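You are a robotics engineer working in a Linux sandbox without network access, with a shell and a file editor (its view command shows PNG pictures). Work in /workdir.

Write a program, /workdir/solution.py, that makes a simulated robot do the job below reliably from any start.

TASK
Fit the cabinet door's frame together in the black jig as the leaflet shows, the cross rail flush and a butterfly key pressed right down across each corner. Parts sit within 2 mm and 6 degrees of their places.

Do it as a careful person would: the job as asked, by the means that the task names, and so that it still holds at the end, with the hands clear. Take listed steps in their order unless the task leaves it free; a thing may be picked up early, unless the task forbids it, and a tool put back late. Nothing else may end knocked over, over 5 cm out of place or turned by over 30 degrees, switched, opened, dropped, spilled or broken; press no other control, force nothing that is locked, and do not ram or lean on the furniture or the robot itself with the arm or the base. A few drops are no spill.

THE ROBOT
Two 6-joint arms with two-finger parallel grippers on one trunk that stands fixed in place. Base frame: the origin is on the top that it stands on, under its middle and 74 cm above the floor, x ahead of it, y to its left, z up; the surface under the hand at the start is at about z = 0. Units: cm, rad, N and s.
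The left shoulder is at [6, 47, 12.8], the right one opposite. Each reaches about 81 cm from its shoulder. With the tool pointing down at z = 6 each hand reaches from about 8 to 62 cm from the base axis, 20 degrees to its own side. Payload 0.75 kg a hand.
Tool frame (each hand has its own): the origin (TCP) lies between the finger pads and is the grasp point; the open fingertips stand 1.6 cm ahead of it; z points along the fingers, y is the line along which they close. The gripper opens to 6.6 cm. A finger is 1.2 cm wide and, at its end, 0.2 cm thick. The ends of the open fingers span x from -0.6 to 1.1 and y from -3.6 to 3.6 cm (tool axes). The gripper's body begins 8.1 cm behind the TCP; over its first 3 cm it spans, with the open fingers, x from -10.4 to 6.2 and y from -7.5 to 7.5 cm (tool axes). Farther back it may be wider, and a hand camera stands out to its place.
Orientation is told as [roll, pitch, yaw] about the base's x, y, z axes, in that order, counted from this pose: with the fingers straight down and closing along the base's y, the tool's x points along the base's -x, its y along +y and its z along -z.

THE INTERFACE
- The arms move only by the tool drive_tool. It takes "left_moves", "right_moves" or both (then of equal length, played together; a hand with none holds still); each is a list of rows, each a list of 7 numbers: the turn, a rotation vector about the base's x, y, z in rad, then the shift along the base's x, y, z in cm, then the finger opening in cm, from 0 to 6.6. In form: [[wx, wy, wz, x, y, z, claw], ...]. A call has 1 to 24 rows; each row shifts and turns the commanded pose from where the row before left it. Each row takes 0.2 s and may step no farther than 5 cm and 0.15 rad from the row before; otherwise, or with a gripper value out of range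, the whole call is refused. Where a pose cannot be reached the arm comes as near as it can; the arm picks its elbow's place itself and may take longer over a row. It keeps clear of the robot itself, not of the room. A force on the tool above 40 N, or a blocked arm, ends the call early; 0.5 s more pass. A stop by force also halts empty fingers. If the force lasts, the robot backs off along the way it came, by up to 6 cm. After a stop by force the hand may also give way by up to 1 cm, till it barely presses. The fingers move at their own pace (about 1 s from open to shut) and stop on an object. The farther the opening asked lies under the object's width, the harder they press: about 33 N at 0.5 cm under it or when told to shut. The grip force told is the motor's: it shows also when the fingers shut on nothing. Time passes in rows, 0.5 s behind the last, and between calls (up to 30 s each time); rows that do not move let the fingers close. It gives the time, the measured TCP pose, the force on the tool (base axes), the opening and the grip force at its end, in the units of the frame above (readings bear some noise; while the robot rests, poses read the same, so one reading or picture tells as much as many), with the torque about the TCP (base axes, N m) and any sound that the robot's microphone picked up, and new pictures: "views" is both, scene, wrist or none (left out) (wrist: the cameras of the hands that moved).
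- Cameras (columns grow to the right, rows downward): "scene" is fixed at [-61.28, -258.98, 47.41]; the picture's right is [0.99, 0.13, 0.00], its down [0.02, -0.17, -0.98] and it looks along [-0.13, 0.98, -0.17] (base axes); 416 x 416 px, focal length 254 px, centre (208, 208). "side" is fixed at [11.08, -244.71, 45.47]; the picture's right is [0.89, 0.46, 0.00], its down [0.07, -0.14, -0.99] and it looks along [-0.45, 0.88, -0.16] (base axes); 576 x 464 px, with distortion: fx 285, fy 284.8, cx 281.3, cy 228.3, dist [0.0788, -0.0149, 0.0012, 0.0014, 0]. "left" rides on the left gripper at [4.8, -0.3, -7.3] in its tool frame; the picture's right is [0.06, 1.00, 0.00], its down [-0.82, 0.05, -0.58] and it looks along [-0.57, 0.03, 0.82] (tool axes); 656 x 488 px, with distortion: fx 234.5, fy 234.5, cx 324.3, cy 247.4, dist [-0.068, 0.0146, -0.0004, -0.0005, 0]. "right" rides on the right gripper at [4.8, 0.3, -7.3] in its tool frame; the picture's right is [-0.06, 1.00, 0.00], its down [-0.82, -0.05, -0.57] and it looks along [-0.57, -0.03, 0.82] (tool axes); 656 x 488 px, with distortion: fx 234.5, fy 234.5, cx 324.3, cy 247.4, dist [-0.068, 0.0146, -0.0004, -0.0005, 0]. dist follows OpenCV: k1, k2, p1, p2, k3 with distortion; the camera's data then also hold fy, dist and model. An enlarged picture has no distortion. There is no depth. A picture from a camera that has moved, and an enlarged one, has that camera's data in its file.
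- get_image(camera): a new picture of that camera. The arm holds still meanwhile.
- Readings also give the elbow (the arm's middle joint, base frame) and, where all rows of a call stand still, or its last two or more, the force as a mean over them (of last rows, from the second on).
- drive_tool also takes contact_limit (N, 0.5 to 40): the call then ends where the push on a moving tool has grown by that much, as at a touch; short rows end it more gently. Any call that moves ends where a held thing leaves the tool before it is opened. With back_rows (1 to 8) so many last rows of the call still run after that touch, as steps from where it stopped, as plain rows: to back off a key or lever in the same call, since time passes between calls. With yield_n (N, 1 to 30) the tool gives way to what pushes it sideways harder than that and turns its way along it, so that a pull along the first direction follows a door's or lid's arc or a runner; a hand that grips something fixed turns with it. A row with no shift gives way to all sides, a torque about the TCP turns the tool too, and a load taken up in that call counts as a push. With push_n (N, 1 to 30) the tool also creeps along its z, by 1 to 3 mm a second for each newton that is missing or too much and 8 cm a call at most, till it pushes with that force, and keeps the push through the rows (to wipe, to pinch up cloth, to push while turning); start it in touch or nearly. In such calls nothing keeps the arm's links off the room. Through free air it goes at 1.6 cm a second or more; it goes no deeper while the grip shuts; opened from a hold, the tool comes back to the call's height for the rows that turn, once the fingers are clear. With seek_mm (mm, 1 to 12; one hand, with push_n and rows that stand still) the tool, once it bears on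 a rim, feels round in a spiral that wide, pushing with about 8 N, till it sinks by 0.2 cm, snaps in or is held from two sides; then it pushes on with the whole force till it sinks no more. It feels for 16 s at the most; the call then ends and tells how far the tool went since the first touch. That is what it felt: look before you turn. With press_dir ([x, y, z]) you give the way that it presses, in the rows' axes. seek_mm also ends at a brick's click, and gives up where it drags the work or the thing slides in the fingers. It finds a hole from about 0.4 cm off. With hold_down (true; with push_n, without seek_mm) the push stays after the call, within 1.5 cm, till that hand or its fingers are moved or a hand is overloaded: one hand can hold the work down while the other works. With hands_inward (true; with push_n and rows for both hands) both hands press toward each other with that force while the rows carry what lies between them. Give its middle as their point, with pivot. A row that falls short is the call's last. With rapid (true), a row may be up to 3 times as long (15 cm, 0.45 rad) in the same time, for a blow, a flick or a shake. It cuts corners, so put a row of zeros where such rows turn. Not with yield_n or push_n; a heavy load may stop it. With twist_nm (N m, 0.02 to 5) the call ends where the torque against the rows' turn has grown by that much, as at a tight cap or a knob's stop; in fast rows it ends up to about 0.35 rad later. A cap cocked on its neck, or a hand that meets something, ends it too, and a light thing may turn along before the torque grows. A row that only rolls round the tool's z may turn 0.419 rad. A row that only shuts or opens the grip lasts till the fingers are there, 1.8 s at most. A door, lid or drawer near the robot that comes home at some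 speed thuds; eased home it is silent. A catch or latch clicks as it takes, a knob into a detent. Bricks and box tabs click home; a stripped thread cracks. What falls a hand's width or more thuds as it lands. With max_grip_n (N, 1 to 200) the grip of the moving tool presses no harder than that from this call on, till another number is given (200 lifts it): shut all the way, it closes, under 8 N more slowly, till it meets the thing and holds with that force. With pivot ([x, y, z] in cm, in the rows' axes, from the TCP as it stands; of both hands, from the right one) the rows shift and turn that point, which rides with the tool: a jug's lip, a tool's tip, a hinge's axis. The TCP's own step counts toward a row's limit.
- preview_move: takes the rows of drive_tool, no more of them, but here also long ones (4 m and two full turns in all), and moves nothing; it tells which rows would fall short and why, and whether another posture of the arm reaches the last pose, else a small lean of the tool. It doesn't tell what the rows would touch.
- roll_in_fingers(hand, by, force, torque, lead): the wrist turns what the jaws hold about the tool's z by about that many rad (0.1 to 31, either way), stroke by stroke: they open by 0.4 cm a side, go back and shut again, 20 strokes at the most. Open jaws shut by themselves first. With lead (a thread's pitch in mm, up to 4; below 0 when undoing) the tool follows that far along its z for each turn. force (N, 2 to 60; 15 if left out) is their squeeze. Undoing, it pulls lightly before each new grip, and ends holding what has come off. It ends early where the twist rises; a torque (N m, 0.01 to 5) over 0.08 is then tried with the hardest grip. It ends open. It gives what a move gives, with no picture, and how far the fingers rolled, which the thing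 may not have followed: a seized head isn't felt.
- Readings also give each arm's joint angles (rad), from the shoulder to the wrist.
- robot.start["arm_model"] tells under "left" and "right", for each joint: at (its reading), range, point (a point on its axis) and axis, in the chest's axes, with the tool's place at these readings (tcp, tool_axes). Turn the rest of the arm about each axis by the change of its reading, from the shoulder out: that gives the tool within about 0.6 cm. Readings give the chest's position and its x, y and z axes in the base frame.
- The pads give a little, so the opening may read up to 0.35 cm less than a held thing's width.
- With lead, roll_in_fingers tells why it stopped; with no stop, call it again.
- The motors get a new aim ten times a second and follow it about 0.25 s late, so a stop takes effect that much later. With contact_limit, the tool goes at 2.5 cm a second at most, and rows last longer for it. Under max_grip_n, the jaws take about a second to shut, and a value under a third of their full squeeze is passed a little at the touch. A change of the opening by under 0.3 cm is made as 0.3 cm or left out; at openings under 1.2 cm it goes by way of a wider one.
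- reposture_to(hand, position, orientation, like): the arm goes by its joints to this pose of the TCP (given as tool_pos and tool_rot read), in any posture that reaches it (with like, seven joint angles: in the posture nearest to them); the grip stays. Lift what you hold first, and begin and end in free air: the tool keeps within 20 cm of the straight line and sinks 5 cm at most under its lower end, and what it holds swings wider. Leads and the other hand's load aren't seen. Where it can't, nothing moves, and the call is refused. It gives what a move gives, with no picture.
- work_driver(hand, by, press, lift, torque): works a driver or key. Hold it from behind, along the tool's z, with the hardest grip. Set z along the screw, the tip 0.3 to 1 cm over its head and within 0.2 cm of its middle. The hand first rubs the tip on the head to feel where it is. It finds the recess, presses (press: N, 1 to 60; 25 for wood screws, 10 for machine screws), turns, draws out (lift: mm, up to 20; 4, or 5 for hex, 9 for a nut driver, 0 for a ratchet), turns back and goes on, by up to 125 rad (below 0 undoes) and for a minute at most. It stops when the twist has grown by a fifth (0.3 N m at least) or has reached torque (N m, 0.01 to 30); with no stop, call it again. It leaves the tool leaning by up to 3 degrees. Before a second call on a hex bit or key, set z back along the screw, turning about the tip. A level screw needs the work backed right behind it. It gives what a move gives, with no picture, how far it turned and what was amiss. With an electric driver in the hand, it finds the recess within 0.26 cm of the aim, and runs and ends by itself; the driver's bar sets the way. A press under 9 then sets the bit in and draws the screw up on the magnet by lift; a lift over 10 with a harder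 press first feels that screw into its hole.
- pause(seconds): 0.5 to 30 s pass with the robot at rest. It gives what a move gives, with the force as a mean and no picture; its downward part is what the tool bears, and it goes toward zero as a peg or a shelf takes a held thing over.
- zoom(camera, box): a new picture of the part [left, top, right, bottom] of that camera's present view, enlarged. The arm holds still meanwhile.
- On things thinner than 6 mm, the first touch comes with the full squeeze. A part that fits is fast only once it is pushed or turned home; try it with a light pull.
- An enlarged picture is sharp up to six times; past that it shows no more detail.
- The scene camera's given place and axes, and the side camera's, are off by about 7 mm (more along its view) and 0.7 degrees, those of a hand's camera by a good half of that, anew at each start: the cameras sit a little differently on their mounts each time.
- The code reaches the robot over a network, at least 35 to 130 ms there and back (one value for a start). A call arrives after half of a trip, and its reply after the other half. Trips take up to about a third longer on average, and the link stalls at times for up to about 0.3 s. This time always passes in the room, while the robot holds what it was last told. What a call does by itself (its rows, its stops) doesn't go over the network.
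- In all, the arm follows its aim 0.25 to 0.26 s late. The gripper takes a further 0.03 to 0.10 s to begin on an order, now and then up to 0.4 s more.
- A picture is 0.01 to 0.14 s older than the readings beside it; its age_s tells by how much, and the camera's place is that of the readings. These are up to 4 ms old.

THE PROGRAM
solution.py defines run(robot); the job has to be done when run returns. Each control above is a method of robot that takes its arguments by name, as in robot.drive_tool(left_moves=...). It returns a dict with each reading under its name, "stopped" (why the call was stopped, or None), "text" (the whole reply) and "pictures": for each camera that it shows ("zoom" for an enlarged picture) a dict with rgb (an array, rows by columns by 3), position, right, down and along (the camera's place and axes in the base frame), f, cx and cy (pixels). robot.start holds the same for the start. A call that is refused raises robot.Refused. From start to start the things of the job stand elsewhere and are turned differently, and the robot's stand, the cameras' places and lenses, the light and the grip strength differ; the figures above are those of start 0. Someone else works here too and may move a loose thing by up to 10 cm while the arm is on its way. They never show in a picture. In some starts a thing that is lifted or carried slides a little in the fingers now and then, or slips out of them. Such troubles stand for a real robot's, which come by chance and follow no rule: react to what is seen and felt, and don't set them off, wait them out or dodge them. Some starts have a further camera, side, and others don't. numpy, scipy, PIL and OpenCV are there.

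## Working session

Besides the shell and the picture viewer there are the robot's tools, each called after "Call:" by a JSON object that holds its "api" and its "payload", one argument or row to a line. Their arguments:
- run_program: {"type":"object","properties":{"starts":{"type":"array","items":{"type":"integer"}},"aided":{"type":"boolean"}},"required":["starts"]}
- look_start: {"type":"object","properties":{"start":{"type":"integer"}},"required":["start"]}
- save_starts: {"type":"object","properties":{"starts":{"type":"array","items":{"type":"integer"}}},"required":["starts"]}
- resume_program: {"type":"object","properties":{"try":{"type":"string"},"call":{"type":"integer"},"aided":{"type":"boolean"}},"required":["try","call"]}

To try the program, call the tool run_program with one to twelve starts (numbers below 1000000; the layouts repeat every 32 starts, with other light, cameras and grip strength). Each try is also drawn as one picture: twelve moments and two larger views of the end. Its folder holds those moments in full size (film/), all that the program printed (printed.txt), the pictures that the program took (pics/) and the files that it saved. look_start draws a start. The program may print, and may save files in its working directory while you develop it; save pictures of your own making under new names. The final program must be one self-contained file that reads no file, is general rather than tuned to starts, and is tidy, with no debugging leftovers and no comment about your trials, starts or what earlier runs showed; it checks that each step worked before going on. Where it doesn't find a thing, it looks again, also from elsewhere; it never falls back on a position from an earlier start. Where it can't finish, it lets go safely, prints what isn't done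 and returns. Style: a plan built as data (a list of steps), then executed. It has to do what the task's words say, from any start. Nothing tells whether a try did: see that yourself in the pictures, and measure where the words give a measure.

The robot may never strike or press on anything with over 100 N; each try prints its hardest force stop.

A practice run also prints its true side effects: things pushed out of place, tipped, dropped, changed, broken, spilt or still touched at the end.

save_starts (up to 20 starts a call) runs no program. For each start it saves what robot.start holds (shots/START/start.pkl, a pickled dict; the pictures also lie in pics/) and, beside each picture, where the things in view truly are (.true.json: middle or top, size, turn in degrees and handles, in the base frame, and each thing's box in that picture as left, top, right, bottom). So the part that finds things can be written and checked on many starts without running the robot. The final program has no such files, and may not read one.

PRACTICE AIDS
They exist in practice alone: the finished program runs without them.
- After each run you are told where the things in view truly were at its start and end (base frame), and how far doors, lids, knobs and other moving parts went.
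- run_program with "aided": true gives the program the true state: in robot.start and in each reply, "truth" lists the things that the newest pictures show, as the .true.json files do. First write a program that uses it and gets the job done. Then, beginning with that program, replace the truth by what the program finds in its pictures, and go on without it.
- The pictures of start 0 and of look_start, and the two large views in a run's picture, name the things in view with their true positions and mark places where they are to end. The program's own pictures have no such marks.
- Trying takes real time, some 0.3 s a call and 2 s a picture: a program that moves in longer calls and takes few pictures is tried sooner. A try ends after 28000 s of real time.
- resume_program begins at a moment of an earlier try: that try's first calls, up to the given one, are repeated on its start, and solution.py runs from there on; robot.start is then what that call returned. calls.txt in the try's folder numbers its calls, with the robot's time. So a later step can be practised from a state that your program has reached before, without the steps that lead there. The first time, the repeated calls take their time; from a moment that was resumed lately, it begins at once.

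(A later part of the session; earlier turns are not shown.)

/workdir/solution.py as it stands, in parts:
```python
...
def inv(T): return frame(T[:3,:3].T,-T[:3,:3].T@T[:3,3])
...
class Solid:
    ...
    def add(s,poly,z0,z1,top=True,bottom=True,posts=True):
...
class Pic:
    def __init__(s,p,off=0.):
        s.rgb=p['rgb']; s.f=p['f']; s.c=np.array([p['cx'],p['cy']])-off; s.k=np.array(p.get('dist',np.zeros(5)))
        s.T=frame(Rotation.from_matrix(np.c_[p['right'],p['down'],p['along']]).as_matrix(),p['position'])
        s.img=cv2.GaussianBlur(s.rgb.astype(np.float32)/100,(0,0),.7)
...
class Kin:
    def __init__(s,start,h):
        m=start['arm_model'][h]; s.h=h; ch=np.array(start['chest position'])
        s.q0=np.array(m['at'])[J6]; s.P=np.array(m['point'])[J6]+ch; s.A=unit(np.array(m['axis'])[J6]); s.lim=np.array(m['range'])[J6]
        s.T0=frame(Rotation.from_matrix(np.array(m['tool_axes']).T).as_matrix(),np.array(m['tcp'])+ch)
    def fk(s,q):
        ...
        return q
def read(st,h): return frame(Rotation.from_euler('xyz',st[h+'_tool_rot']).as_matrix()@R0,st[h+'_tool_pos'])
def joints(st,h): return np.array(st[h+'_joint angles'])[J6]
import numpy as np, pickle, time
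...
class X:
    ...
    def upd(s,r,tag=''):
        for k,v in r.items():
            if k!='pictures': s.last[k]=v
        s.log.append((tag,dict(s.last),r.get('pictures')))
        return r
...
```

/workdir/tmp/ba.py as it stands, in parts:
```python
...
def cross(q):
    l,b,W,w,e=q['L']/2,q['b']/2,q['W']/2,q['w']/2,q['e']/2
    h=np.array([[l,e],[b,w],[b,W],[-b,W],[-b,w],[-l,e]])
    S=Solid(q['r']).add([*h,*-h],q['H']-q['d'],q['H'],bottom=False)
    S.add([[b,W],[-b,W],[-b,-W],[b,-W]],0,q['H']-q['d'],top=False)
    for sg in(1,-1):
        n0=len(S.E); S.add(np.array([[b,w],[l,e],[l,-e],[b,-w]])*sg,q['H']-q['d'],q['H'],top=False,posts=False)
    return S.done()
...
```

View /workdir/tmp/m2.png

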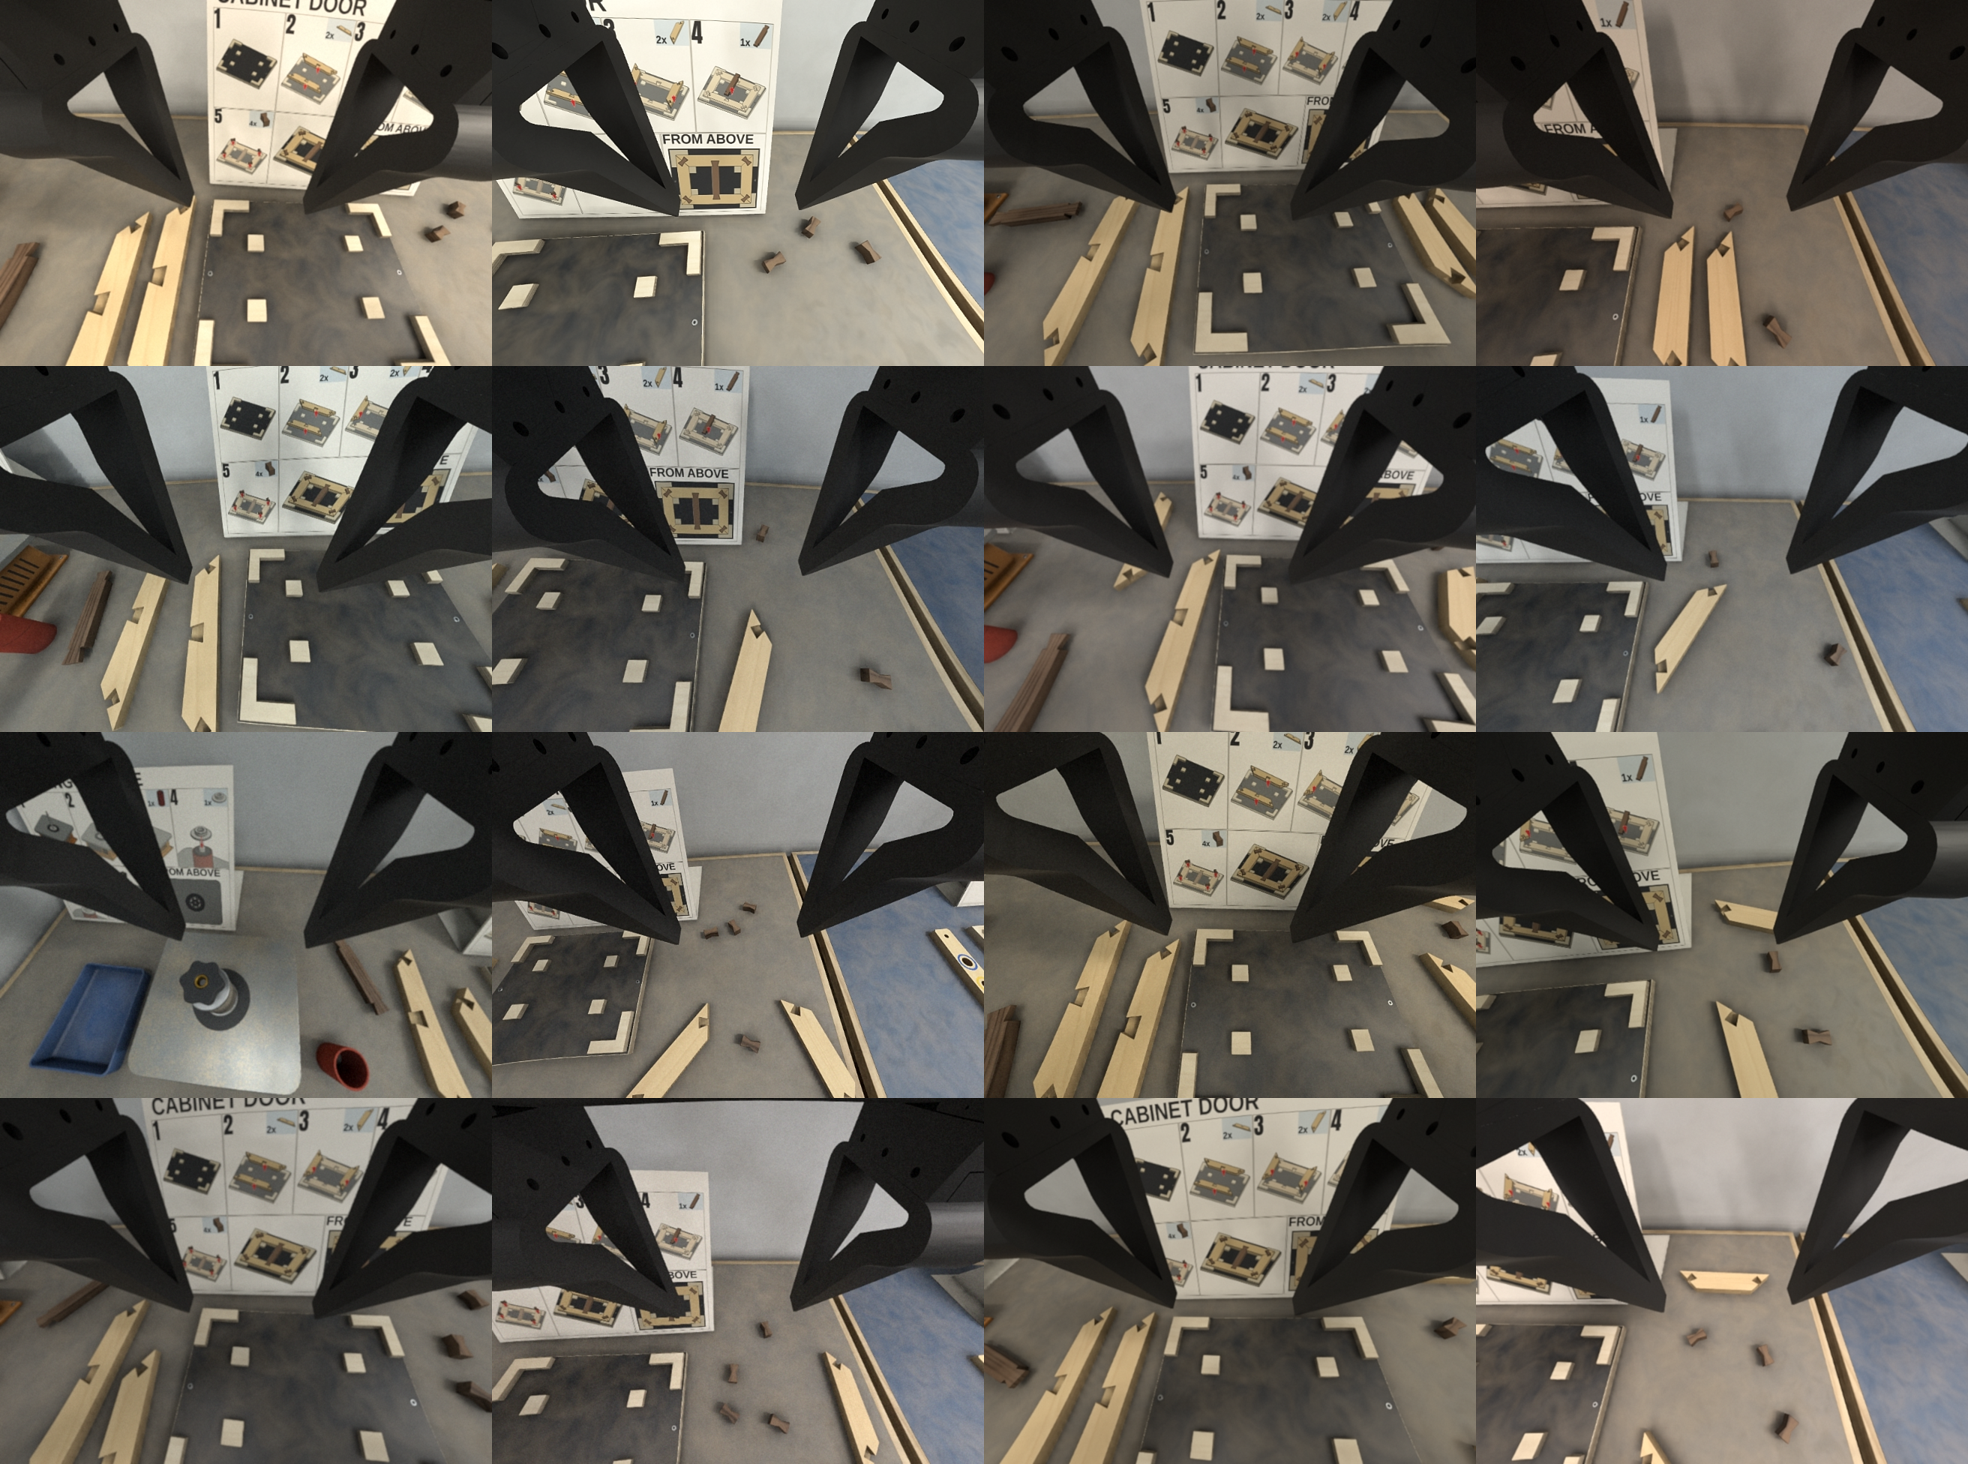

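```bash
cd /workdir; mkdir -p src; cat > src/a_geometry.py <<'E'
"""Fit a cabinet door's frame together in its jig.

The jig's frame serves as the world: its origin is the middle of the jig's floor, x runs along the
door's short sides and y along its long rails. Lengths are in cm, angles in rad.

Both arms are first calibrated on the jig through their hand cameras. The parts are found in a top
view made of those cameras' pictures, and measured by fitting their edges.
"""
import itertools
from dataclasses import dataclass

import cv2
import numpy as np
from numpy.linalg import inv, norm
from scipy.optimize import least_squares
from scipy.spatial import ConvexHull
from scipy.spatial.transform import Rotation

UP = np.array([0.0, 0.0, 1.0])


class Trouble(Exception):
    """A step went wrong."""


# ---------------------------------------------------------------------------------------- poses

def pose(position=(0, 0, 0), turn=(0, 0, 0)):
    """4 x 4 pose from a position and a rotation vector, or a stack of poses from stacks."""
    position, turn = np.broadcast_arrays(np.array(position, float), np.array(turn, float))
    result = np.zeros(position.shape[:-1] + (4, 4))
    turns = Rotation.from_rotvec(turn.reshape(-1, 3).copy()).as_matrix()
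    result[..., :3, :3] = turns.reshape(position.shape + (3,))
    result[..., :3, 3] = position
    result[..., 3, 3] = 1
    return result


def level(x, y, z, yaw):
    return pose((x, y, z), UP * yaw)


def rotvec(matrix):
    turns = Rotation.from_matrix(matrix[..., :3, :3].reshape(-1, 3, 3)).as_rotvec()
    return turns.reshape(matrix.shape[:-2] + (3,))


def twist(vector):
    return pose(vector[..., :3], vector[..., 3:])


def untwist(frame):
    return np.concatenate([frame[..., :3, 3], rotvec(frame)], -1)


def step_between(start, end):
    """Shift and turn from start to end, both along the axes in which the poses are given."""
    turn = rotvec(end[..., :3, :3] @ start[..., :3, :3].swapaxes(-1, -2))
    return np.concatenate([end[..., :3, 3] - start[..., :3, 3], turn], -1)


def apply(frame, points):
    return np.asarray(points) @ frame[..., :3, :3].swapaxes(-1, -2) + frame[..., None, :3, 3]


def unit(vectors):
    return vectors / np.maximum(norm(vectors, axis=-1, keepdims=True), 1e-9)


def dot(a, b):
    return (a * b).sum(-1)


def wrap(angle):
    return (angle + np.pi) % (2 * np.pi) - np.pi


def yaw_of(frame):
    return np.arctan2(-frame[..., 0, 1], frame[..., 1, 1])


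def tilt_of(frame):
    return np.arccos(np.clip(frame[..., 2, 2], -1, 1))


DOWN = pose(turn=(0, np.pi, 0))


# --------------------------------------------------------------------------------------- shapes

def block(corners):
    """A convex body as its bounding planes."""
    return np.unique(ConvexHull(corners).equations.round(6), axis=0)


def box(xs, ys, zs):
    return list(itertools.product(xs, ys, zs))


def rectangle(xs, ys):
    return np.array([(xs[0], ys[0]), (xs[1], ys[0]), (xs[1], ys[1]), (xs[0], ys[1])])


def mirrored(outline):
    """Complete the half of an outline that has x > 0."""
    outline = np.array(outline, float)
    return np.vstack([outline, outline[::-1] * (-1, 1)])


def ring(outline, z):
    """The corners of an outline, anticlockwise at height z, and the normals of its sides."""
    corners = np.c_[outline, np.full(len(outline), z)]
    if np.cross(corners, np.roll(corners, -1, 0))[:, 2].sum() < 0:
        corners = corners[::-1]
    ends = np.roll(corners, -1, 0)
    return corners, ends, np.cross(unit(ends - corners), UP)


class Shape:
    """Upright prisms (foot outline, top outline, height), kept as points along their edges, each
    with the normals of its two faces, and as convex blocks that hide and obstruct things."""

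    def __init__(self, prisms, bevel, spacing, pale, blocks=None):
        edges = []
        for foot, top, height in prisms:
            edges += [(a, b, n, UP) for a, b, n in zip(*ring(top, height))]
            corners, ends, normals = ring(foot, 0)
            for a, b, n, before in zip(corners, ends, normals, np.roll(normals, 1, 0)):
                edges.append((a, b, n, -UP))
                if np.cross(before, n)[2] > 0.6:
                    edges.append((a, a + height * UP, n, before))
        samples = []
        for a, b, first, second in edges:
            count = int(norm(b - a) / spacing)
            for share in np.arange(1, count) / count:
                samples.append((a + share * (b - a), unit(b - a), first, second))
        self.points, self.along, self.first, self.second = np.array(samples).swapaxes(0, 1)
        self.on_top = self.second[:, 2] > 0.5
        self.tops = [np.array(top, float) for _, top, _ in prisms]
        self.height = max(height for _, _, height in prisms)
        self.bevel, self.pale = bevel, pale
        self.blocks = blocks or [block([(*p, z) for p in top for z in (0, height)])
                                 for _, top, height in prisms]

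    def edges_from(self, eye):
        """Where the rounded edges appear from eye, the way across them, and which face it."""
        sight = unit(eye - self.points)
        first, second = dot(self.first, sight) > 0, dot(self.second, sight) > 0
        across = unit(np.cross(self.along, sight))
        middle = self.first + self.second
        outward = across * np.sign(dot(across, middle))[:, None]
        bulge = np.where((first & second)[:, None], unit(middle), outward)
        core = self.points - self.bevel * middle / (1 + dot(self.first, self.second))[:, None]
        off_top = np.where(dot(across, self.first) < 0, -1, 1)[:, None]
        return core + self.bevel * bulge, across * off_top, first | second


THICKNESS, WIDTH, POCKET_DEPTH = 1.8, 4.0, 0.9
DOOR_X, DOOR_Y = 19.0, 26.0
TABLE_Z = -1.2


def mitred_shape(length, socket):
    """A rail or side along x with its outer edge at -y and half a key pocket in each mitre."""
    half = WIDTH / 2
    tip, heel = (length / 2, -half), (length / 2 - WIDTH, half)
    along, inward = unit(np.array([-1.0, 1.0])), unit(np.array([-1.0, -1.0]))
    pocket = [np.add(tip, heel) / 2 + a * along + b * inward
              for a, b in ((-0.525, 0), (-0.95, 1.53), (0.95, 1.53), (0.525, 0))]
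    dovetail = [(0.855, half), (1.355, half - 2.01)] if socket else []
    top = mirrored([tip, *pocket, heel, *dovetail])
    return Shape([(mirrored([tip, heel]), top, THICKNESS)], 0.05, 0.2, True)


def cross_shape():
    top = mirrored([(5.45, -1.29), (5.45, -0.78), (7.45, -1.29),
                    (7.45, 1.29), (5.45, 0.78), (5.45, 1.29)])
    return Shape([(rectangle((-5.45, 5.45), (-1.29, 1.29)), top, THICKNESS)], 0.04, 0.2, False)


def key_shape():
    outline = [(1.5, -0.855), (1.5, 0.855), (0, 0.445), (-1.5, 0.855), (-1.5, -0.855), (0, -0.445)]
    return Shape([(outline, outline, 2.0)], 0.03, 0.12, False)


def jig_shape():
    """Four corner stops and four square stops on a board."""
    corner = np.array([(9.55, 13.05), (5.31, 13.05), (5.31, 14.83),
                       (11.33, 14.83), (11.33, 8.81), (9.55, 8.81)])
    square = rectangle((3.08, 5.48), (6.58, 8.98))
    solids = [box((5.31, 11.33), (13.05, 14.83), (0, 1.1)),
              box((9.55, 11.33), (8.81, 14.83), (0, 1.1)),
              box((3.08, 5.48), (6.58, 8.98), (0, 0.9))]
    prisms, blocks = [], [block(box((-11.35, 11.35), (-14.85, 14.85), (TABLE_Z, 0)))]
    for signs in itertools.product((1, -1), repeat=2):
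        prisms += [(corner * signs, corner * signs, 1.1), (square * signs, square * signs, 0.9)]
        blocks += [block(np.multiply(solid, (*signs, 1))) for solid in solids]
    return Shape(prisms, 0.12, 0.3, True, blocks)


JIG = jig_shape()


def placed_blocks(blocks, frame):
    return [planes @ inv(frame) for planes in blocks]


def gap_to(blocks, points):
    """A lower bound on each point's distance from the nearest block; below 0 inside."""
    gaps = np.full(points.shape[:-1], np.inf)
    for planes in blocks:
        gaps = np.minimum(gaps, (points @ planes[:, :3].T + planes[:, 3]).max(-1))
    return gaps


def hidden_by(blocks, points, eye):
    """Which points have a block between them and the eye."""
    hidden = np.zeros(len(points), bool)
    for planes in blocks:
        here = points @ planes[:, :3].T + planes[:, 3]
        there = planes[:, :3] @ eye + planes[:, 3]
        crossing = here / np.where(here == there, 1e-9, here - there)
        enters = np.where(here > 0, np.where(there > 0, 2, crossing), 0).max(1)
        leaves = np.where((here <= 0) & (there > 0), crossing, 1).min(1)
        hidden |= (enters < leaves) & (leaves * norm(eye - points, axis=1) > 0.15)
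    return hidden


def finger_corners(opening, side, margin=0.0):
    """One finger, in the tool's frame."""
    inner = opening / 2 - margin
    tip = box((-0.2 - margin, 0.9 + margin), (inner, opening / 2 + 0.2 + margin), [1.6 + margin])
    root = box((-1.4 - margin, 3.65 + margin), (inner, opening / 2 + 2.0 + margin), [-7.3])
    return np.array(tip + root) * (1, side, 1)


E
cat > src/b_vision.py <<'E'
# --------------------------------------------------------------------------------------- vision

def camera_pose(picture):
    axes = np.column_stack([picture["right"], picture["down"], picture["along"]])
    return pose(picture["position"], rotvec(axes))


class View:
    """A picture from a hand's camera, placed in the world by that arm's calibration."""

    def __init__(self, arm, picture):
        self.arm, self.width = arm, arm.width
        self.joints = arm.joints_for(camera_pose(picture) @ inv(arm.mount), arm.joints)
        self.image = cv2.GaussianBlur(picture["rgb"].astype(np.float32), (0, 0), 0.7)
        self.focal = picture["f"]
        self.centre = np.array([picture["cx"], picture["cy"]]) - 0.5
        self.distortion = picture.get("dist", np.zeros(5))
        self.refresh()

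    def refresh(self):
        self.tool, self.camera = self.arm.tool(self.joints), self.arm.camera(self.joints)
        self.eye = self.camera[:3, 3]

    def project(self, points):
        local = (points - self.eye) @ self.camera[:3, :3]
        ray = local[..., :2] / np.maximum(local[..., 2:], 0.1)
        r2, xy = dot(ray, ray)[..., None], ray[..., :1] * ray[..., 1:]
        k1, k2, p1, p2, k3 = self.distortion
        bent = (ray * (1 + r2 * (k1 + r2 * (k2 + r2 * k3)))
                + 2 * xy * (p1, p2) + (r2 + 2 * ray ** 2) * (p2, p1))
        return self.focal * bent + self.centre

    def colours(self, points):
        """The colours at a table (rows x columns x 3) of points."""
        pixels = self.project(points).astype(np.float32)
        return cv2.remap(self.image, pixels, None, cv2.INTER_LINEAR, borderMode=cv2.BORDER_REPLICATE)

    def shows(self, points, screens=(), margin=0.25):
        """Which points are in the picture, clear of the fingers and of the blocks in screens."""
        pixels = self.project(points)
        shown = ((pixels > 4) & (pixels < np.subtract(self.image.shape[1::-1], 5))).all(1)
        fingers = [block(apply(self.tool, finger_corners(self.width, side, margin)))
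                   for side in (1, -1)]
        shown[shown] = ~hidden_by([*fingers, *screens], points[shown], self.eye)
        return shown

    def match(self, shape, frame, screens, radius):
        """Look across each visible edge point of a shape for the step in colour that it makes.

        Gives the points and the ways across (in the shape's frame), how far off the steps are,
        how strong they are, and the size of a pixel there."""
        points, across, facing = shape.edges_from(apply(inv(frame), self.eye)[0])
        chosen = facing & (shape.on_top | (radius < 0.35))
        chosen[chosen] = self.shows(apply(frame, points[chosen]), screens)
        points, across, along = points[chosen], across[chosen], shape.along[chosen]
        if not len(points):
            return points, across, *np.zeros((3, 0))
        pixel = (apply(frame, points) - self.eye) @ self.camera[:3, 2] / self.focal
        reach = np.maximum(radius, 1.5 * pixel)[:, None]
        shares = np.linspace(-1, 1, 25)
        offsets, half = reach * shares, np.maximum(pixel[:, None], reach / 12)

        def profile(distances):
            line = points[:, None] + across[:, None] * distances[..., None]
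            return sum(self.colours(apply(frame, line + (side * along)[:, None]))
                       for side in (-0.06, 0, 0.06)) / 3

        inner, outer = profile(offsets - half), profile(offsets + half)
        step = (inner - outer) / (20 + (inner + outer).mean((1, 2), keepdims=True) / 2)
        strength = norm(step, axis=2)
        if shape.pale:
            strength[shape.on_top[chosen]] *= step[shape.on_top[chosen]].sum(2) > 0
        before, here, after = strength[:, :-2], strength[:, 1:-1], strength[:, 2:]
        peaks = here * (here >= before) * (here > after)
        merit = np.minimum(peaks, 0.2 + 0.2 * peaks) * np.exp(-shares[1:-1] ** 2)
        best = np.arange(len(points)), merit.argmax(1)
        between = (before - after)[best] / np.minimum(2 * (before - 2 * here + after)[best], -1e-6)
        found = offsets[:, 1:-1][best] + np.clip(between, -0.5, 0.5) * reach[:, 0] / 12
        return points, across, found, peaks[best], pixel


@dataclass
class Fit:
    frame: np.ndarray        # the shape's pose
    information: np.ndarray  # inverse covariance of a twist in the shape's frame
    score: float             # the share of its visible edge points that the pictures bear out
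    count: int               # how many edge points are visible


def fit(shape, start, views, spread, radii, screens=()):
    """Move a shape from start, where it lies to within spread (a twist), onto the pictured edges,
    looking for them within each of the radii in turn."""
    prior, frame = np.diag(1 / np.square(spread)), start
    for radius in radii:
        points, across, found, strength, pixel = (
            np.concatenate(column) for column in
            zip(*(view.match(shape, frame, screens, radius) for view in views)))
        jacobian = np.c_[across, np.cross(points, across)]
        noise = np.hypot(0.5 * pixel, max(0.02, 0.2 * radius))
        so_far, change = untwist(inv(start) @ frame), np.zeros(6)
        for loose in (4, 3, 2, 1.5, 1.5):
            misfit = (found - jacobian @ change) / noise
            weights = (strength > 0.03) / (1 + (misfit / loose) ** 2) ** 2 / (4 * noise ** 2)
            information = jacobian.T @ (weights[:, None] * jacobian)
            change = np.linalg.solve(information + prior,
                                     jacobian.T @ (weights * found) - prior @ so_far)
        frame = frame @ twist(change)
    agrees = (strength > 0.05) & (abs(found - jacobian @ change) < 1.3 * noise)
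    return Fit(frame, information, agrees.sum() / max(len(agrees), 1), len(agrees))


class Grid:
    """Square cells on a level plane; a map over them has y down its rows and x along them."""

    def __init__(self, low, high, z, cell):
        xs, ys = (np.arange(a, b, cell) for a, b in zip(low[:2], high[:2]))
        self.points = np.dstack([*np.meshgrid(xs, ys), np.full((len(ys), len(xs)), z)])
        self.cell = cell

    def paint(self, view, screens=()):
        """What a view shows of the plane, and where it shows it."""
        shown = view.shows(self.points.reshape(-1, 3), screens).reshape(self.points.shape[:2])
        return view.colours(self.points), shown

    def stencil(self, outlines, yaw, radius, scale=1.0):
        """The outlines turned by yaw, filled in on a square of cells."""
        size = int(radius / self.cell)
        stencil = np.zeros((2 * size + 1, 2 * size + 1), np.uint8)
        turn = level(0, 0, 0, yaw)[:2, :2] * scale / self.cell
        corners = [np.round((outline @ turn.T + size) * 16).astype(np.int32) for outline in outlines]
        return cv2.fillPoly(stencil, corners, 1, shift=4).astype(np.float32)


def spot_jig(view, around):
    """Where the jig's pattern of pale stops on a dark board best fits a view, and how well."""
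    grid = Grid(around - 45, around + 45, around[2], 0.4)
    colours, shown = grid.paint(view)
    light = np.log(colours.mean(2) + 10)
    light = np.where(shown, np.clip(light - np.median(light[shown]), -0.4, 0.4), 0)
    light = cv2.GaussianBlur(light.astype(np.float32), (0, 0), 1.2)
    best = (-np.inf, None)
    for yaw, scale in itertools.product(np.arange(-15, 15) * np.pi / 30, (0.9, 1.0, 1.1)):
        stops = grid.stencil(JIG.tops, yaw, 21, scale)
        board = grid.stencil([rectangle((-11.3, 11.3), (-14.8, 14.8))], yaw, 21, scale) * (1 - stops)
        near = cv2.dilate(stops, np.ones((9, 9))) * board
        kernel = 2 * stops / stops.sum() - board / board.sum() - near / near.sum()
        scores = cv2.filter2D(light, -1, kernel, borderType=cv2.BORDER_CONSTANT)
        if scores.max() > best[0]:
            spot = grid.points[np.unravel_index(scores.argmax(), scores.shape)]
            spot = view.eye + (spot - view.eye) / scale
            best = (scores.max(), level(*(spot - JIG.height * UP), yaw))
    return best


E
cat > src/c_arm.py <<'E'
# ------------------------------------------------------------------------------------------ arm

OPEN = 6.6
FRICTION = np.array([0.004, 0.011, 0.010, 0.0015, 0.001, 0.0015])  # a joint's lag behind its aim
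# Spread of the calibration: base shift and turn, joint offsets, camera shift and turn.
CALIBRATION_SPREAD = np.array([5, 5, 2, 0.003, 0.003, 0.3, 0.001, 0.02, 0.02, 0.07, 0.07, 0.07,
                               0.4, 0.4, 0.6, 0.01, 0.01, 0.01])


class Arm:
    """One arm: its kinematics, its calibration against the jig, and its moves."""

    def __init__(self, robot, side):
        self.robot, self.side = robot, side
        start, used = robot.start, [0, 1, 3, 4, 5, 6]
        model, chest = start["arm_model"][side], np.array(start["chest position"])
        self.zero, self.limits = np.array(model["at"])[used], np.array(model["range"])[used]
        self.axes = unit(np.array(model["axis"])[used])
        self.pivots = np.array(model["point"])[used] + chest
        self.tool_at_zero = pose(model["tcp"] + chest, rotvec(np.transpose(model["tool_axes"])))
        self.joints, self.opening = self.zero, OPEN
        self.read(start)
        self.aim = self.joints
        self.mount = inv(self.chain(self.joints)[0]) @ camera_pose(start["pictures"][side])
        self.base, self.calibration, self.sightings = np.eye(4), np.zeros(18), []

    # Kinematics

    def chain(self, joints):
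        """The tool's pose in the base frame as the robot reads it, and its Jacobian."""
        turns = pose(turn=self.axes * (joints - self.zero)[..., None])
        turns[..., :3, 3] = self.pivots - dot(turns[..., :3, :3], self.pivots[:, None])
        links = np.stack(list(itertools.accumulate(np.moveaxis(turns, -3, 0), np.matmul)), -3)
        axes = dot(links[..., :3, :3], self.axes[:, None])
        pivots = dot(links[..., :3, :3], self.pivots[:, None]) + links[..., :3, 3]
        tool = links[..., -1, :, :] @ self.tool_at_zero
        jacobian = np.concatenate([np.cross(axes, tool[..., None, :3, 3] - pivots), axes], -1)
        return tool, jacobian.swapaxes(-1, -2)

    def joints_for(self, target, joints):
        """Invert the chain, starting from the joints given."""
        for _ in range(25):
            tool, jacobian = self.chain(joints)
            change = (np.linalg.pinv(jacobian) @ step_between(tool, target)[..., None])[..., 0]
            joints = joints + change / np.maximum(1, abs(change).max(-1, keepdims=True) / 0.3)
            if abs(change).max() < 1e-6:
                break
        return joints

    def tool(self, joints=None, calibration=None):
        """The tool's true pose in the world."""
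        joints = self.joints if joints is None else joints
        calibration = self.calibration if calibration is None else calibration
        return self.base @ twist(calibration[:6]) @ self.chain(joints + calibration[6:12])[0]

    def camera(self, joints, calibration=None):
        calibration = self.calibration if calibration is None else calibration
        return self.tool(joints, calibration) @ self.mount @ twist(calibration[12:])

    @property
    def shoulder(self):
        return apply(self.base @ twist(self.calibration[:6]), self.pivots[1])[0]

    def solve(self, goals):
        """Joints for true poses of the tool, and which poses are well within reach."""
        targets = inv(self.base @ twist(self.calibration[:6])) @ goals
        wrist = targets[..., :3, 3] - 20 * targets[..., :3, 2] - self.pivots[1]
        bearing = np.arctan2(wrist[..., 1], wrist[..., 0])
        seed = np.zeros(bearing.shape + (6,)) + (0, 0.3, 1.5, 0, 1.3, 0)
        seed[..., 0], seed[..., 5] = bearing, wrap(bearing - yaw_of(targets))
        joints = self.joints_for(targets, seed)
        reached = norm(step_between(self.chain(joints)[0], targets), axis=-1) < 0.01
        joints = joints - self.calibration[6:12]
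        inside = (joints > self.limits[:, 0] + 0.08) & (joints < self.limits[:, 1] - 0.08)
        return joints, reached & inside.all(-1) & (joints[..., 2] > 0.55) & (joints[..., 4] > 0.25)

    def learn(self, view, seen):
        """Recalibrate, given where the jig appears in a view. Like postures count the most."""
        covariance = inv(seen.information + np.diag([0.1] * 3 + [30] * 3))
        self.sightings.append((view.joints, inv(seen.frame) @ view.camera, covariance))
        joints, cameras, covariances = map(np.array, zip(*self.sightings))
        doubt = 0.01 + 0.05 * np.minimum(norm(joints - view.joints, axis=1), 1)
        floor = np.diag([1, 1, 1] + [0.003] * 3) * doubt[:, None, None] ** 2
        weights = inv(np.linalg.cholesky(covariances + floor))

        def misfit(calibration):
            errors = untwist(self.camera(joints, calibration) @ inv(cameras))
            return np.r_[dot(weights, errors[:, None]).ravel(), calibration / CALIBRATION_SPREAD]

        self.calibration = least_squares(misfit, self.calibration, x_scale=CALIBRATION_SPREAD,
                                         loss="soft_l1", f_scale=3).x
        view.refresh()

    # Readings and pictures

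    def read(self, reply):
        turn = Rotation.from_euler("xyz", reply[self.side + "_tool_rot"]).as_rotvec()
        self.joints = self.joints_for(pose(reply[self.side + "_tool_pos"], turn) @ DOWN,
                                      np.array(reply[self.side + "_joint angles"])[[0, 1, 3, 4, 5, 6]])
        self.width = reply[self.side + "_grip_width"]

    def look(self):
        view = View(self, self.robot.get_image(camera=self.side)["pictures"][self.side])
        self.joints = view.joints
        return view

    def zoom(self, view, points):
        """An enlarged picture of the part of a view that holds the points."""
        size = np.array(view.image.shape[1::-1])
        pixels = np.clip(view.project(points), 0, size)
        half = np.maximum(np.ptp(pixels, axis=0) / 2 + 10, size / 10)
        middle = np.clip((pixels.min(0) + pixels.max(0)) / 2, half, size - half)
        corners = np.clip([middle - half, middle + half], 0, size).astype(int)
        reply = self.robot.zoom(camera=self.side, box=corners.ravel().tolist())
        return View(self, reply["pictures"]["zoom"])

    # Moves

    def drive(self, aims, **options):
        """Lead the joints' aims through a list. Tells whether that ran to its end."""
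        tools = self.chain(np.vstack([self.aim, aims]))[0]
        rows = []
        for step in step_between(tools[:-1], tools[1:]):
            count = int(max(norm(step[:3]) / 4.5, norm(step[3:]) / 0.14)) + 1
            rows += [[*map(float, np.roll(step, 3) / count), float(self.opening)]] * count
        for first in range(0, len(rows), 24):
            moves = {self.side + "_moves": rows[first:first + 24]}
            reply = self.robot.drive_tool(**moves, **options)
            self.read(reply)
            if reply["stopped"]:
                self.aim = self.joints
                return False
        self.aim = aims[-1]
        return True

    def follow(self, path):
        """Go through a list of joint values, leading each joint by its friction, then relax."""
        steps = np.diff(np.vstack([self.joints, path]), axis=0)
        aims = path + FRICTION * np.tanh(steps / 0.002)
        if not self.drive(np.vstack([aims, aims[-1], aims[-1], path[-1]])):
            raise Trouble(f"the {self.side} arm was stopped")

    def line(self, goal, pull=0.0):
        """Poses from here to goal that swing about the shoulder, drawn in towards it by pull."""
        start, shoulder = self.tool(), self.shoulder * (1, 1, 0)
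        joints = self.solve(goal)[0]
        places = np.array([start[:3, 3], goal[:3, 3]]) - shoulder
        radii, bearings = np.hypot(*places.T[:2]), np.arctan2(places[:, 1], places[:, 0])
        swing = joints[0] - self.joints[0]
        spin = swing - (joints[5] - self.joints[5])
        swing += wrap(bearings[1] - bearings[0] - swing)
        spin += wrap(yaw_of(goal) - yaw_of(start) - spin)
        lean = rotvec(level(0, 0, 0, -spin) @ goal @ inv(start))
        length = norm([swing * radii.mean(), np.ptp(radii) + 2 * pull, np.ptp(places[:, 2])])
        count = int(max(length / 2.5, (abs(spin) + norm(lean)) / 0.1)) + 2
        share = np.arange(1, count + 1) / count
        share -= np.sin(2 * np.pi * share) / (4 * np.pi)
        radius = np.interp(share, (0, 1), radii) - pull * np.sin(np.pi * share)
        bearing = bearings[0] + swing * share
        frames = pose(turn=np.outer(share * spin, UP)) @ pose(turn=np.outer(share, lean)) @ start
        frames[:, :3, 3] = shoulder + np.c_[radius * np.cos(bearing), radius * np.sin(bearing),
                                            np.interp(share, (0, 1), places[:, 2])]
        return frames

    def go(self, goal):
        self.follow(self.solve(self.line(goal))[0])

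    def viewpoint(self, target, distance, yaw, sway=0.0):
        """A pose that shows target, leaning outwards no more than the arm's reach demands."""
        axis = np.cross(unit((target - self.shoulder) * (1, 1, 0)), UP)
        leans = pose(target, np.outer(np.arange(0, 1.1, 0.1), axis))
        goals = leans @ level(0, 0, 0, yaw) @ DOWN @ pose(turn=(sway, 0, 0)) @ pose((-2, 0, -distance))
        reached = self.solve(goals)[1]
        if not reached.any():
            raise Trouble(f"the {self.side} arm finds no place to look from")
        return goals[reached.argmax()]


E
cat > src/debug.py <<'E'


# ======================================================================== development only
import pickle as _pickle, time as _time, traceback as _tb
np.set_printoptions(precision=3, suppress=True, linewidth=200)
class Recorder:
    def __init__(s, robot):
        s.r = robot; s.start = robot.start; s.Refused = robot.Refused; s.log = []; s.n = 0; s.truth = {}
    def __getattr__(s, name):
        def call(**kw):
            r = getattr(s.r, name)(**kw); s.n += 1
            q = {k: v for k, v in r.items() if k != 'pictures'}
            q['pictures'] = {c: {k: v for k, v in p.items() if k != 'rgb'} for c, p in (r.get('pictures') or {}).items()}
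            s.log.append((name, kw, q))
            if r.get('stopped'): print('  [%d] STOPPED' % s.n, r['stopped'])
            elif 'out of reach' in r.get('text', '') or 'short' in r.get('text', ''): print('  [%d] TEXT' % s.n, [l for l in r['text'].split('\n') if 'reach' in l or 'short' in l])
            return r
        return call
NOTES = []
_view_init = View.__init__
def _vi(self, arm, picture):
    _view_init(self, arm, picture); self.n = getattr(arm.robot, 'n', 0); self.cam = 'zoom' if 'dist' not in picture else arm.side
    self.meta = {k: v for k, v in picture.items() if k != 'rgb'}
View.__init__ = _vi
def _freeze(v): return dict(n=v.n, cam=v.cam, side=v.arm.side, joints=v.joints, width=v.width, tool=v.tool, camera=v.camera, meta=v.meta)
_fit = fit
def fit(shape, start, views, spread, radii, screens=()):
    f = _fit(shape, start, views, spread, radii, screens)
    NOTES.append(('fit', shape_name(shape), start, [_freeze(v) for v in views], spread, radii, list(screens), f.frame, f.score, f.count))
    return f
def shape_name(s):
    for k, v in globals().items():
        if v is s and k.isupper(): return k
        if hasattr(v, 'shape') and getattr(v, 'shape') is s and k.isupper(): return k
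_run = run
def run(robot):
    rec = Recorder(robot); t = _time.time()
    try: _run(rec)
    except Exception: _tb.print_exc(file=__import__('sys').stdout)
    finally:
        print('calls', rec.n, 'real %.0f s, cpu %.0f s' % (_time.time() - t, _time.process_time()))
        _pickle.dump(dict(start={k: v for k, v in rec.start.items() if k != 'pictures'}, log=rec.log, notes=NOTES), open('log.pkl', 'wb'))
E
cat > tmp/e1.py <<'E'
RAIL, SIDE, CROSS, KEY = mitred_shape(26, True), mitred_shape(19, False), cross_shape(), key_shape()
def park(arm):
    s = 1 if arm.side == 'left' else -1
    here = arm.tool(); z = arm.shoulder[2] + 18
    if here[2, 3] < z - 2:
        up = here.copy(); up[2, 3] = z
        if arm.solve(up)[1]: arm.go(up)
    arm.go(arm.base @ pose(arm.pivots[1]) @ level(0, 0, 0, s * .8) @ pose((27, 0, 19)) @ DOWN)

def run(robot):
    arms = [Arm(robot, s) for s in ('left', 'right')]
    for a in arms: park(a)
    for a in arms:
        s = 1 if a.side == 'left' else -1
        if a is arms[0]:
            target = np.array([32, 5., 2.3])
            for k in range(3):
                a.go(a.viewpoint(target, 30, 0)); v = a.look()
                sc, J = spot_jig(v, target); print('spot', sc, untwist(J))
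                off = norm(J[:2, 3] - target[:2]); target[:2] = J[:2, 3]
                if off < 6: break
            for b in arms: b.base = inv(J)
        for k, (d, yaw, sway) in enumerate([(29, 0, 0), (24, 0, 0), (22, .7, .25), (24, 1.5, 0), (22, -.7, -.25), (24, -1.5, 0), (16, 0, 0)]):
            a.go(a.viewpoint(np.array([-1., 0, 1]), d, yaw, sway)); v = a.look()
            J = np.eye(4)
            if k == 0:
                sc, J = spot_jig(v, np.array([0, 0, 1.1])); print('spot', sc, untwist(J))
            f = fit(JIG, J, [v], [3, 3, 3, .1, .1, .1], (2.5, 1.8, 1.2, .8, .5, .3, .2, .1))
            print(a.side, 'jig', untwist(f.frame), round(f.score, 2), f.count)
            if f.score > .5: a.learn(v, f)
        print(a.side, 'cal', a.calibration)
        B = a.base @ twist(a.calibration[:6]); print('jig in base', untwist(inv(B)))
        views = []
        for x, y in [(45, 5), (30, 5), (15, 10), (20, 30), (33, 30), (48, 30), (48, 55), (33, 55), (20, 58)]:
            a.go(a.viewpoint(apply(B, [x, s * y, 0.])[0], 30, 0)); views.append(a.look())
        NOTES.append(('survey', a.side, B, [_freeze(v) for v in views]))
        # friction probe
        g = a.viewpoint(np.array([-5., s * 8, 1]), 10, 0); a.go(g); q = a.solve(g)[0]; out = []
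        for sg in (1, -1, 1, -1):
            a.drive(np.array([q + sg * .04] * 4)); out.append((q + sg * .04 - a.joints) * 1000)
        out = np.array(out); print('friction', (out[::2].mean(0) - out[1::2].mean(0)) / 2, 'sag', out.mean(0))
        park(a)
E
cat > build.sh <<'E'
#!/bin/sh
# build.sh MAIN [final]
cat src/a_geometry.py src/b_vision.py src/c_arm.py $1 > solution.py
[ "$2" = final ] || cat src/debug.py >> solution.py
python -c "import solution"
E
chmod +x build.sh; ./build.sh tmp/e1.py; cat > tmp/t1.py <<'E'
import sys,pickle; sys.path.insert(0,'.')
from solution import *
import time
class R: Refused=Exception
for s in range(0,32,3):
    r=R(); r.start=pickle.load(open(f'shots/{s}/start.pkl','rb'))
    a=Arm(r,'left'); v=View(a,r.start['pictures']['left']); t=time.time()
    sc,J=spot_jig(v,np.array([32,5,2.3])); t1=time.time()
    f = fit(JIG, J, [v], [3, 3, 3, .1, .1, .1], (2.5, 1.8, 1.2, .8, .5, .3, .2, .1))
    print(s,round(sc,2),untwist(J),untwist(f.frame),round(f.score,2),f.count,round(t1-t,2),round(time.time()-t1,2))
g=a.viewpoint(np.array([35,-20,2.]),30,0); print(untwist(g),a.solve(a.line(g)))
E
python tmp/t1.py
```

```text
0 0.71 [35.    -4.     1.2    0.     0.     0.105] [35.112 -4.035  1.247 -0.01   0.061  0.076] 0.82 490 0.24 0.05
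3 0.59 [31.8   -2.     1.2    0.     0.     0.105] [31.623 -1.643  1.205 -0.037 -0.009  0.062] 0.8 427 0.23 0.04
6 0.52 [ 36.6   -15.6     1.2     0.      0.      0.105] [ 36.411 -15.535   1.845  -0.026   0.004   0.049] 0.88 462 0.24 0.05
9 0.63 [31.8    0.8    1.2    0.     0.    -0.105] [31.91   0.568  0.303  0.029 -0.021 -0.065] 0.83 484 0.24 0.05
12 0.51 [27.  -0.8  1.2  0.   0.   0. ] [27.294 -0.996  0.079  0.006 -0.054  0.011] 0.78 348 0.23 0.04
15 0.6 [30.6 -1.2  1.2  0.   0.   0. ] [30.19  -0.789  2.064 -0.025  0.01  -0.03 ] 0.82 436 0.23 0.04
18 0.65 [33.673 -1.841  3.608  0.     0.     0.   ] [34.232 -1.906  2.977 -0.067  0.036 -0.001] 0.83 440 0.23 0.05
21 0.62 [32.2  1.6  1.2  0.   0.   0. ] [32.472  1.305  1.288  0.045 -0.02   0.048] 0.81 451 0.24 0.05
24 0.64 [36.2 -2.4  1.2  0.   0.   0. ] [36.207 -2.296  2.283 -0.063 -0.041  0.032] 0.8 467 0.24 0.05
27 0.75 [34.6    1.2    1.2    0.     0.    -0.105] [34.755  1.11   1.359  0.033  0.026 -0.075] 0.84 540 0.24 0.05
30 0.72 [35.  -4.8  1.2  0.   0.   0. ] [34.934 -4.898  2.432 -0.019  0.018  0.009] 0.84 490 0.24 0.05
[30.217 -4.327 27.209 -0.     2.796 -0.794] (array([[1.11 , 0.61 , 0.702, 0.002, 1.809, 1.1  ],
       [1.112, 0.576, 0.743, 0.004, 1.739, 1.103],
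       [1.114, 0.528, 0.804, 0.007, 1.634, 1.106],
       [1.116, 0.473, 0.876, 0.011, 1.503, 1.11 ],
       [1.118, 0.423, 0.947, 0.015, 1.37 , 1.113],
       [1.12 , 0.387, 1.002, 0.02 , 1.259, 1.115],
       [1.121, 0.364, 1.039, 0.023, 1.182, 1.116],
       [1.122, 0.35 , 1.063, 0.026, 1.13 , 1.117]]), array([ True,  True,  True,  True,  True,  True,  True,  True]))
```

Call:
{"api": "run_program", "payload": {
  "starts": [0,2],
  "aided": true
}}

```text
start 0: the program ran to its end; ended at 46 s after 47 calls; force stops 1, the hardest at 40 N; side effects: none; picture: runs/009_start0/film.png
truly, at the start (base frame, cm): long maple rail middle [34.6, 17.5, 0.9], turned 175.0 degrees; long maple rail middle [37.6, 25.2, 0.9], turned 1.0 degrees; short maple side middle [28.0, -26.0, 0.9], turned -5.0 degrees; short maple side middle [39.4, -33.7, 0.9], turned 172.0 degrees; walnut cross rail middle [28.7, 37.5, 0.9], turned 178.0 degrees; walnut butterfly key middle [25.3, -38.2, 1.0], turned 110.0 degrees; walnut butterfly key middle [22.2, -44.6, 1.0], turned 51.0 degrees; walnut butterfly key middle [35.6, -47.4, 1.0], turned 120.0 degrees; walnut butterfly key middle [43.2, -39.6, 1.0], turned 5.0 degrees; cabinet door leaflet middle [62.0, -3.3, 13.3], turned -89.0 degrees
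truly, at the end (base frame, cm): long maple rail middle [34.6, 17.5, 0.9], turned 175.0 degrees; long maple rail middle [37.6, 25.2, 0.9], turned 1.0 degrees; short maple side middle [28.0, -26.0, 0.9], turned -5.0 degrees; short maple side middle [39.4, -33.7, 0.9], turned 172.0 degrees; walnut cross rail middle [28.7, 37.5, 0.9], turned 178.0 degrees; walnut butterfly key middle [25.3, -38.2, 1.0], turned 110.0 degrees; walnut butterfly key middle [22.2, -44.6, 1.0], turned 51.0 degrees; walnut butterfly key middle [35.6, -47.4, 1.0], turned 120.0 degrees; walnut butterfly key middle [43.2, -39.6, 1.0], turned 5.0 degrees; maple guide bar middle [29.5, -87.0, 0.9], turned 0.0 degrees
2] 0.8 425
  [26] TEXT ['left hand out of reach, approached as far as the arm can: row 1 (row 1: the arm is stretched; short by 1.3 cm and 0.122 rad)']
left jig [ 0.01   0.054  0.015 -0.002  0.    -0.001] 0.83 434
left cal [-2.938  1.485 -0.512 -0.001  0.    -0.03   0.     0.     0.001 -0.061 -0.035 -0.057  0.337  0.003  0.028  0.     0.009  0.006]
jig in base [37.467 -3.766  1.725  0.001 -0.     0.03 ]
  [28] TEXT ['left hand out of reach, approached as far as the arm can: row 1 (row 1: the arm is stretched; short by 2.9 cm and 0.035 rad)']
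  [30] TEXT ['left hand out of reach, approached as far as the arm can: row 1 (row 1: the arm is stretched; short by 3.6 cm and 0.052 rad)']
  [32] TEXT ['left hand out of reach, approached as far as the arm can: row 1 (row 1: the arm is stretched; short by 3.6 cm and 0.035 rad)']
  [34] TEXT ['left hand out of reach, approached as far as the arm can: row 1 (row 1: the arm is stretched; short by 3.7 cm and 0.017 rad)']
  [36] TEXT ['left hand out of reach, approached as far as the arm can: row 1 (row 1: the arm is stretched; short by 4.3 cm and 0.017 rad)']
  [39] TEXT ['left hand out of reach, approached as far as the arm can: row 1 (row 1: the arm is stretched; short by 3.3 cm and 0.017 rad)']
  [42] TEXT ['left hand out of reach, approached as far as the arm can: row 4 (row 4: the arm is stretched; short by 3.9 cm and 0.017 rad)']
  [45] TEXT ["left hand out of reach, approached as far as the arm can: row 5 (row 5: the arm would meet the robot's body; short by 4.2 cm and 0.017 rad)"]
  [46] TEXT ["left hand out of reach, approached as far as the arm can: row 1 (row 1: the arm would meet the robot's body; short by 2.3 cm and 0.0 rad)"]
  [47] STOPPED stopped in row 5 (left hand): the force on the tool passed its limit at 40 N (the readings are from after the stop) (hand on the robot's body); the commanded pose is now the measured one
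Traceback (most recent call last):
  File "solution.py", line 648, in run
    try: _run(rec)
         ~~~~^^^^^
  File "solution.py", line 603, in run
    a.go(a.viewpoint(apply(B, [x, s * y, 0.])[0], 30, 0)); views.append(a.look())
    ~~~~^^^^^^^^^^^^^^^^^^^^^^^^^^^^^^^^^^^^^^^^^^^^^^^^^
  File "solution.py", line 556, in go
    self.follow(self.solve(self.line(goal))[0])
    ~~~~~~~~~~~^^^^^^^^^^^^^^^^^^^^^^^^^^^^^^^^
  File "solution.py", line 531, in follow
    raise Trouble(f"the {self.side} arm was stopped")
<run_path>.Trouble: the left arm was stopped
calls 47 real 21 s, cpu 2 s

start 2: the program ran to its end; ended at 35 s after 27 calls; force stops 0; side effects: none; picture: runs/009_start2/film.png
truly, at the start (base frame, cm): long maple rail middle [27.1, -5.9, 0.9], turned 0.0 degrees; long maple rail middle [21.4, 5.0, 0.9], turned -162.0 degrees; short maple side middle [15.5, -28.2, 0.9], turned -121.0 degrees; short maple side middle [13.0, -66.7, 0.9], turned 167.0 degrees; walnut cross rail middle [45.0, 12.9, 0.9], turned 149.0 degrees; walnut butterfly key middle [33.4, -54.3, 1.0], turned 80.0 degrees; walnut butterfly key middle [16.2, -55.3, 1.0], turned 68.0 degrees; walnut butterfly key middle [51.8, -69.8, 1.0], turned -156.0 degrees; walnut butterfly key middle [45.1, -46.2, 1.0], turned -95.0 degrees; new sanding sleeve middle [31.0, 23.5, 3.8], turned -90.0 degrees; cabinet door leaflet middle [61.7, -27.1, 13.3], turned -87.0 degrees; worn sanding sleeve middle [38.0, 41.0, 12.4], turned -90.0 degrees
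truly, at the end (base frame, cm): long maple rail middle [27.1, -5.9, 0.9], turned 0.0 degrees; long maple rail middle [21.4, 5.0, 0.9], turned -162.0 degrees; short maple side middle [15.5, -28.2, 0.9], turned -121.0 degrees; short maple side middle [13.0, -66.7, 0.9], turned 167.0 degrees; walnut cross rail middle [45.0, 12.9, 0.9], turned 149.0 degrees; walnut butterfly key middle [33.4, -54.3, 1.0], turned 80.0 degrees; walnut butterfly key middle [16.2, -55.3, 1.0], turned 68.0 degrees; walnut butterfly key middle [45.1, -46.2, 1.0], turned -95.0 degrees
he robot's body; short by 3.5 cm and 0.017 rad)"]
  [3] TEXT ['left hand out of reach, approached as far as the arm can: row 10 (row 10: the arm is stretched; short by 1.7 cm and 0.017 rad)']
  [7] TEXT ['left hand out of reach, approached as far as the arm can: row 1 (row 1: the arm is stretched; short by 3.9 cm and 0.035 rad)']
spot 0.36822617 [71.992 -0.889 -2.004  0.     0.    -0.209]
  [10] TEXT ['left hand out of reach, approached as far as the arm can: row 1 (row 1: the arm is stretched; short by 2.5 cm and 0.035 rad)']
  [11] TEXT ['left hand out of reach, approached as far as the arm can: row 2 (row 2: the arm is stretched; short by 0.4 cm and 0.0 rad)']
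spot 0.3796992 [71.595 -0.693 -1.997  0.     0.    -0.209]
  [13] TEXT ['left hand out of reach, approached as far as the arm can: row 1 (row 1: the arm is stretched; short by 3.6 cm and 0.07 rad)']
spot 0.3862767 [ 7.553  5.197 -3.4    0.     0.     1.047]
left jig [ 6.928  4.898 -2.863 -0.005  0.004  1.033] 0.11 654
  [16] TEXT ['left hand out of reach, approached as far as the arm can: row 3 (row 3: the arm is stretched; short by 2.8 cm and 0.052 rad)']
left jig [ 1.127 -0.083 -1.52   0.034 -0.005  0.006] 0.22 567
  [19] TEXT ['left hand out of reach, approached as far as the arm can: row 2 (row 2: joint 5 at its end (1 is at the shoulder); short by 4.0 cm and 0.07 rad)']
left jig [-0.66   0.623 -0.585 -0.035  0.02   0.001] 0.14 326
  [22] TEXT ["left hand out of reach, approached as far as the arm can: row 8 (row 8: the arm would meet the robot's body; short by 4.3 cm and 0.07 rad)"]
left jig [ 0.097 -0.764  2.125 -0.157 -0.001 -0.024] 0.16 342
  [25] TEXT ["left hand out of reach, approached as far as the arm can: row 1 (row 1: the arm would meet the robot's body; short by 3.3 cm and 0.07 rad)"]
  [26] TEXT ['left hand out of reach, approached as far as the arm can: row 1 (row 1: joint 5 at its end (1 is at the shoulder); short by 4.4 cm and 0.017 rad)']
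left jig [ 0.82  -0.126  0.222 -0.038  0.019 -0.012] 0.19 374
Traceback (most recent call last):
  File "solution.py", line 648, in run
    try: _run(rec)
         ~~~~^^^^^
  File "solution.py", line 592, in run
    a.go(a.viewpoint(np.array([-1., 0, 1]), d, yaw, sway)); v = a.look()
         ~~~~~~~~~~~^^^^^^^^^^^^^^^^^^^^^^^^^^^^^^^^^^^^^
  File "solution.py", line 565, in viewpoint
    raise Trouble(f"the {self.side} arm finds no place to look from")
<run_path>.Trouble: the left arm finds no place to look from
calls 27 real 15 s, cpu 2 s
```

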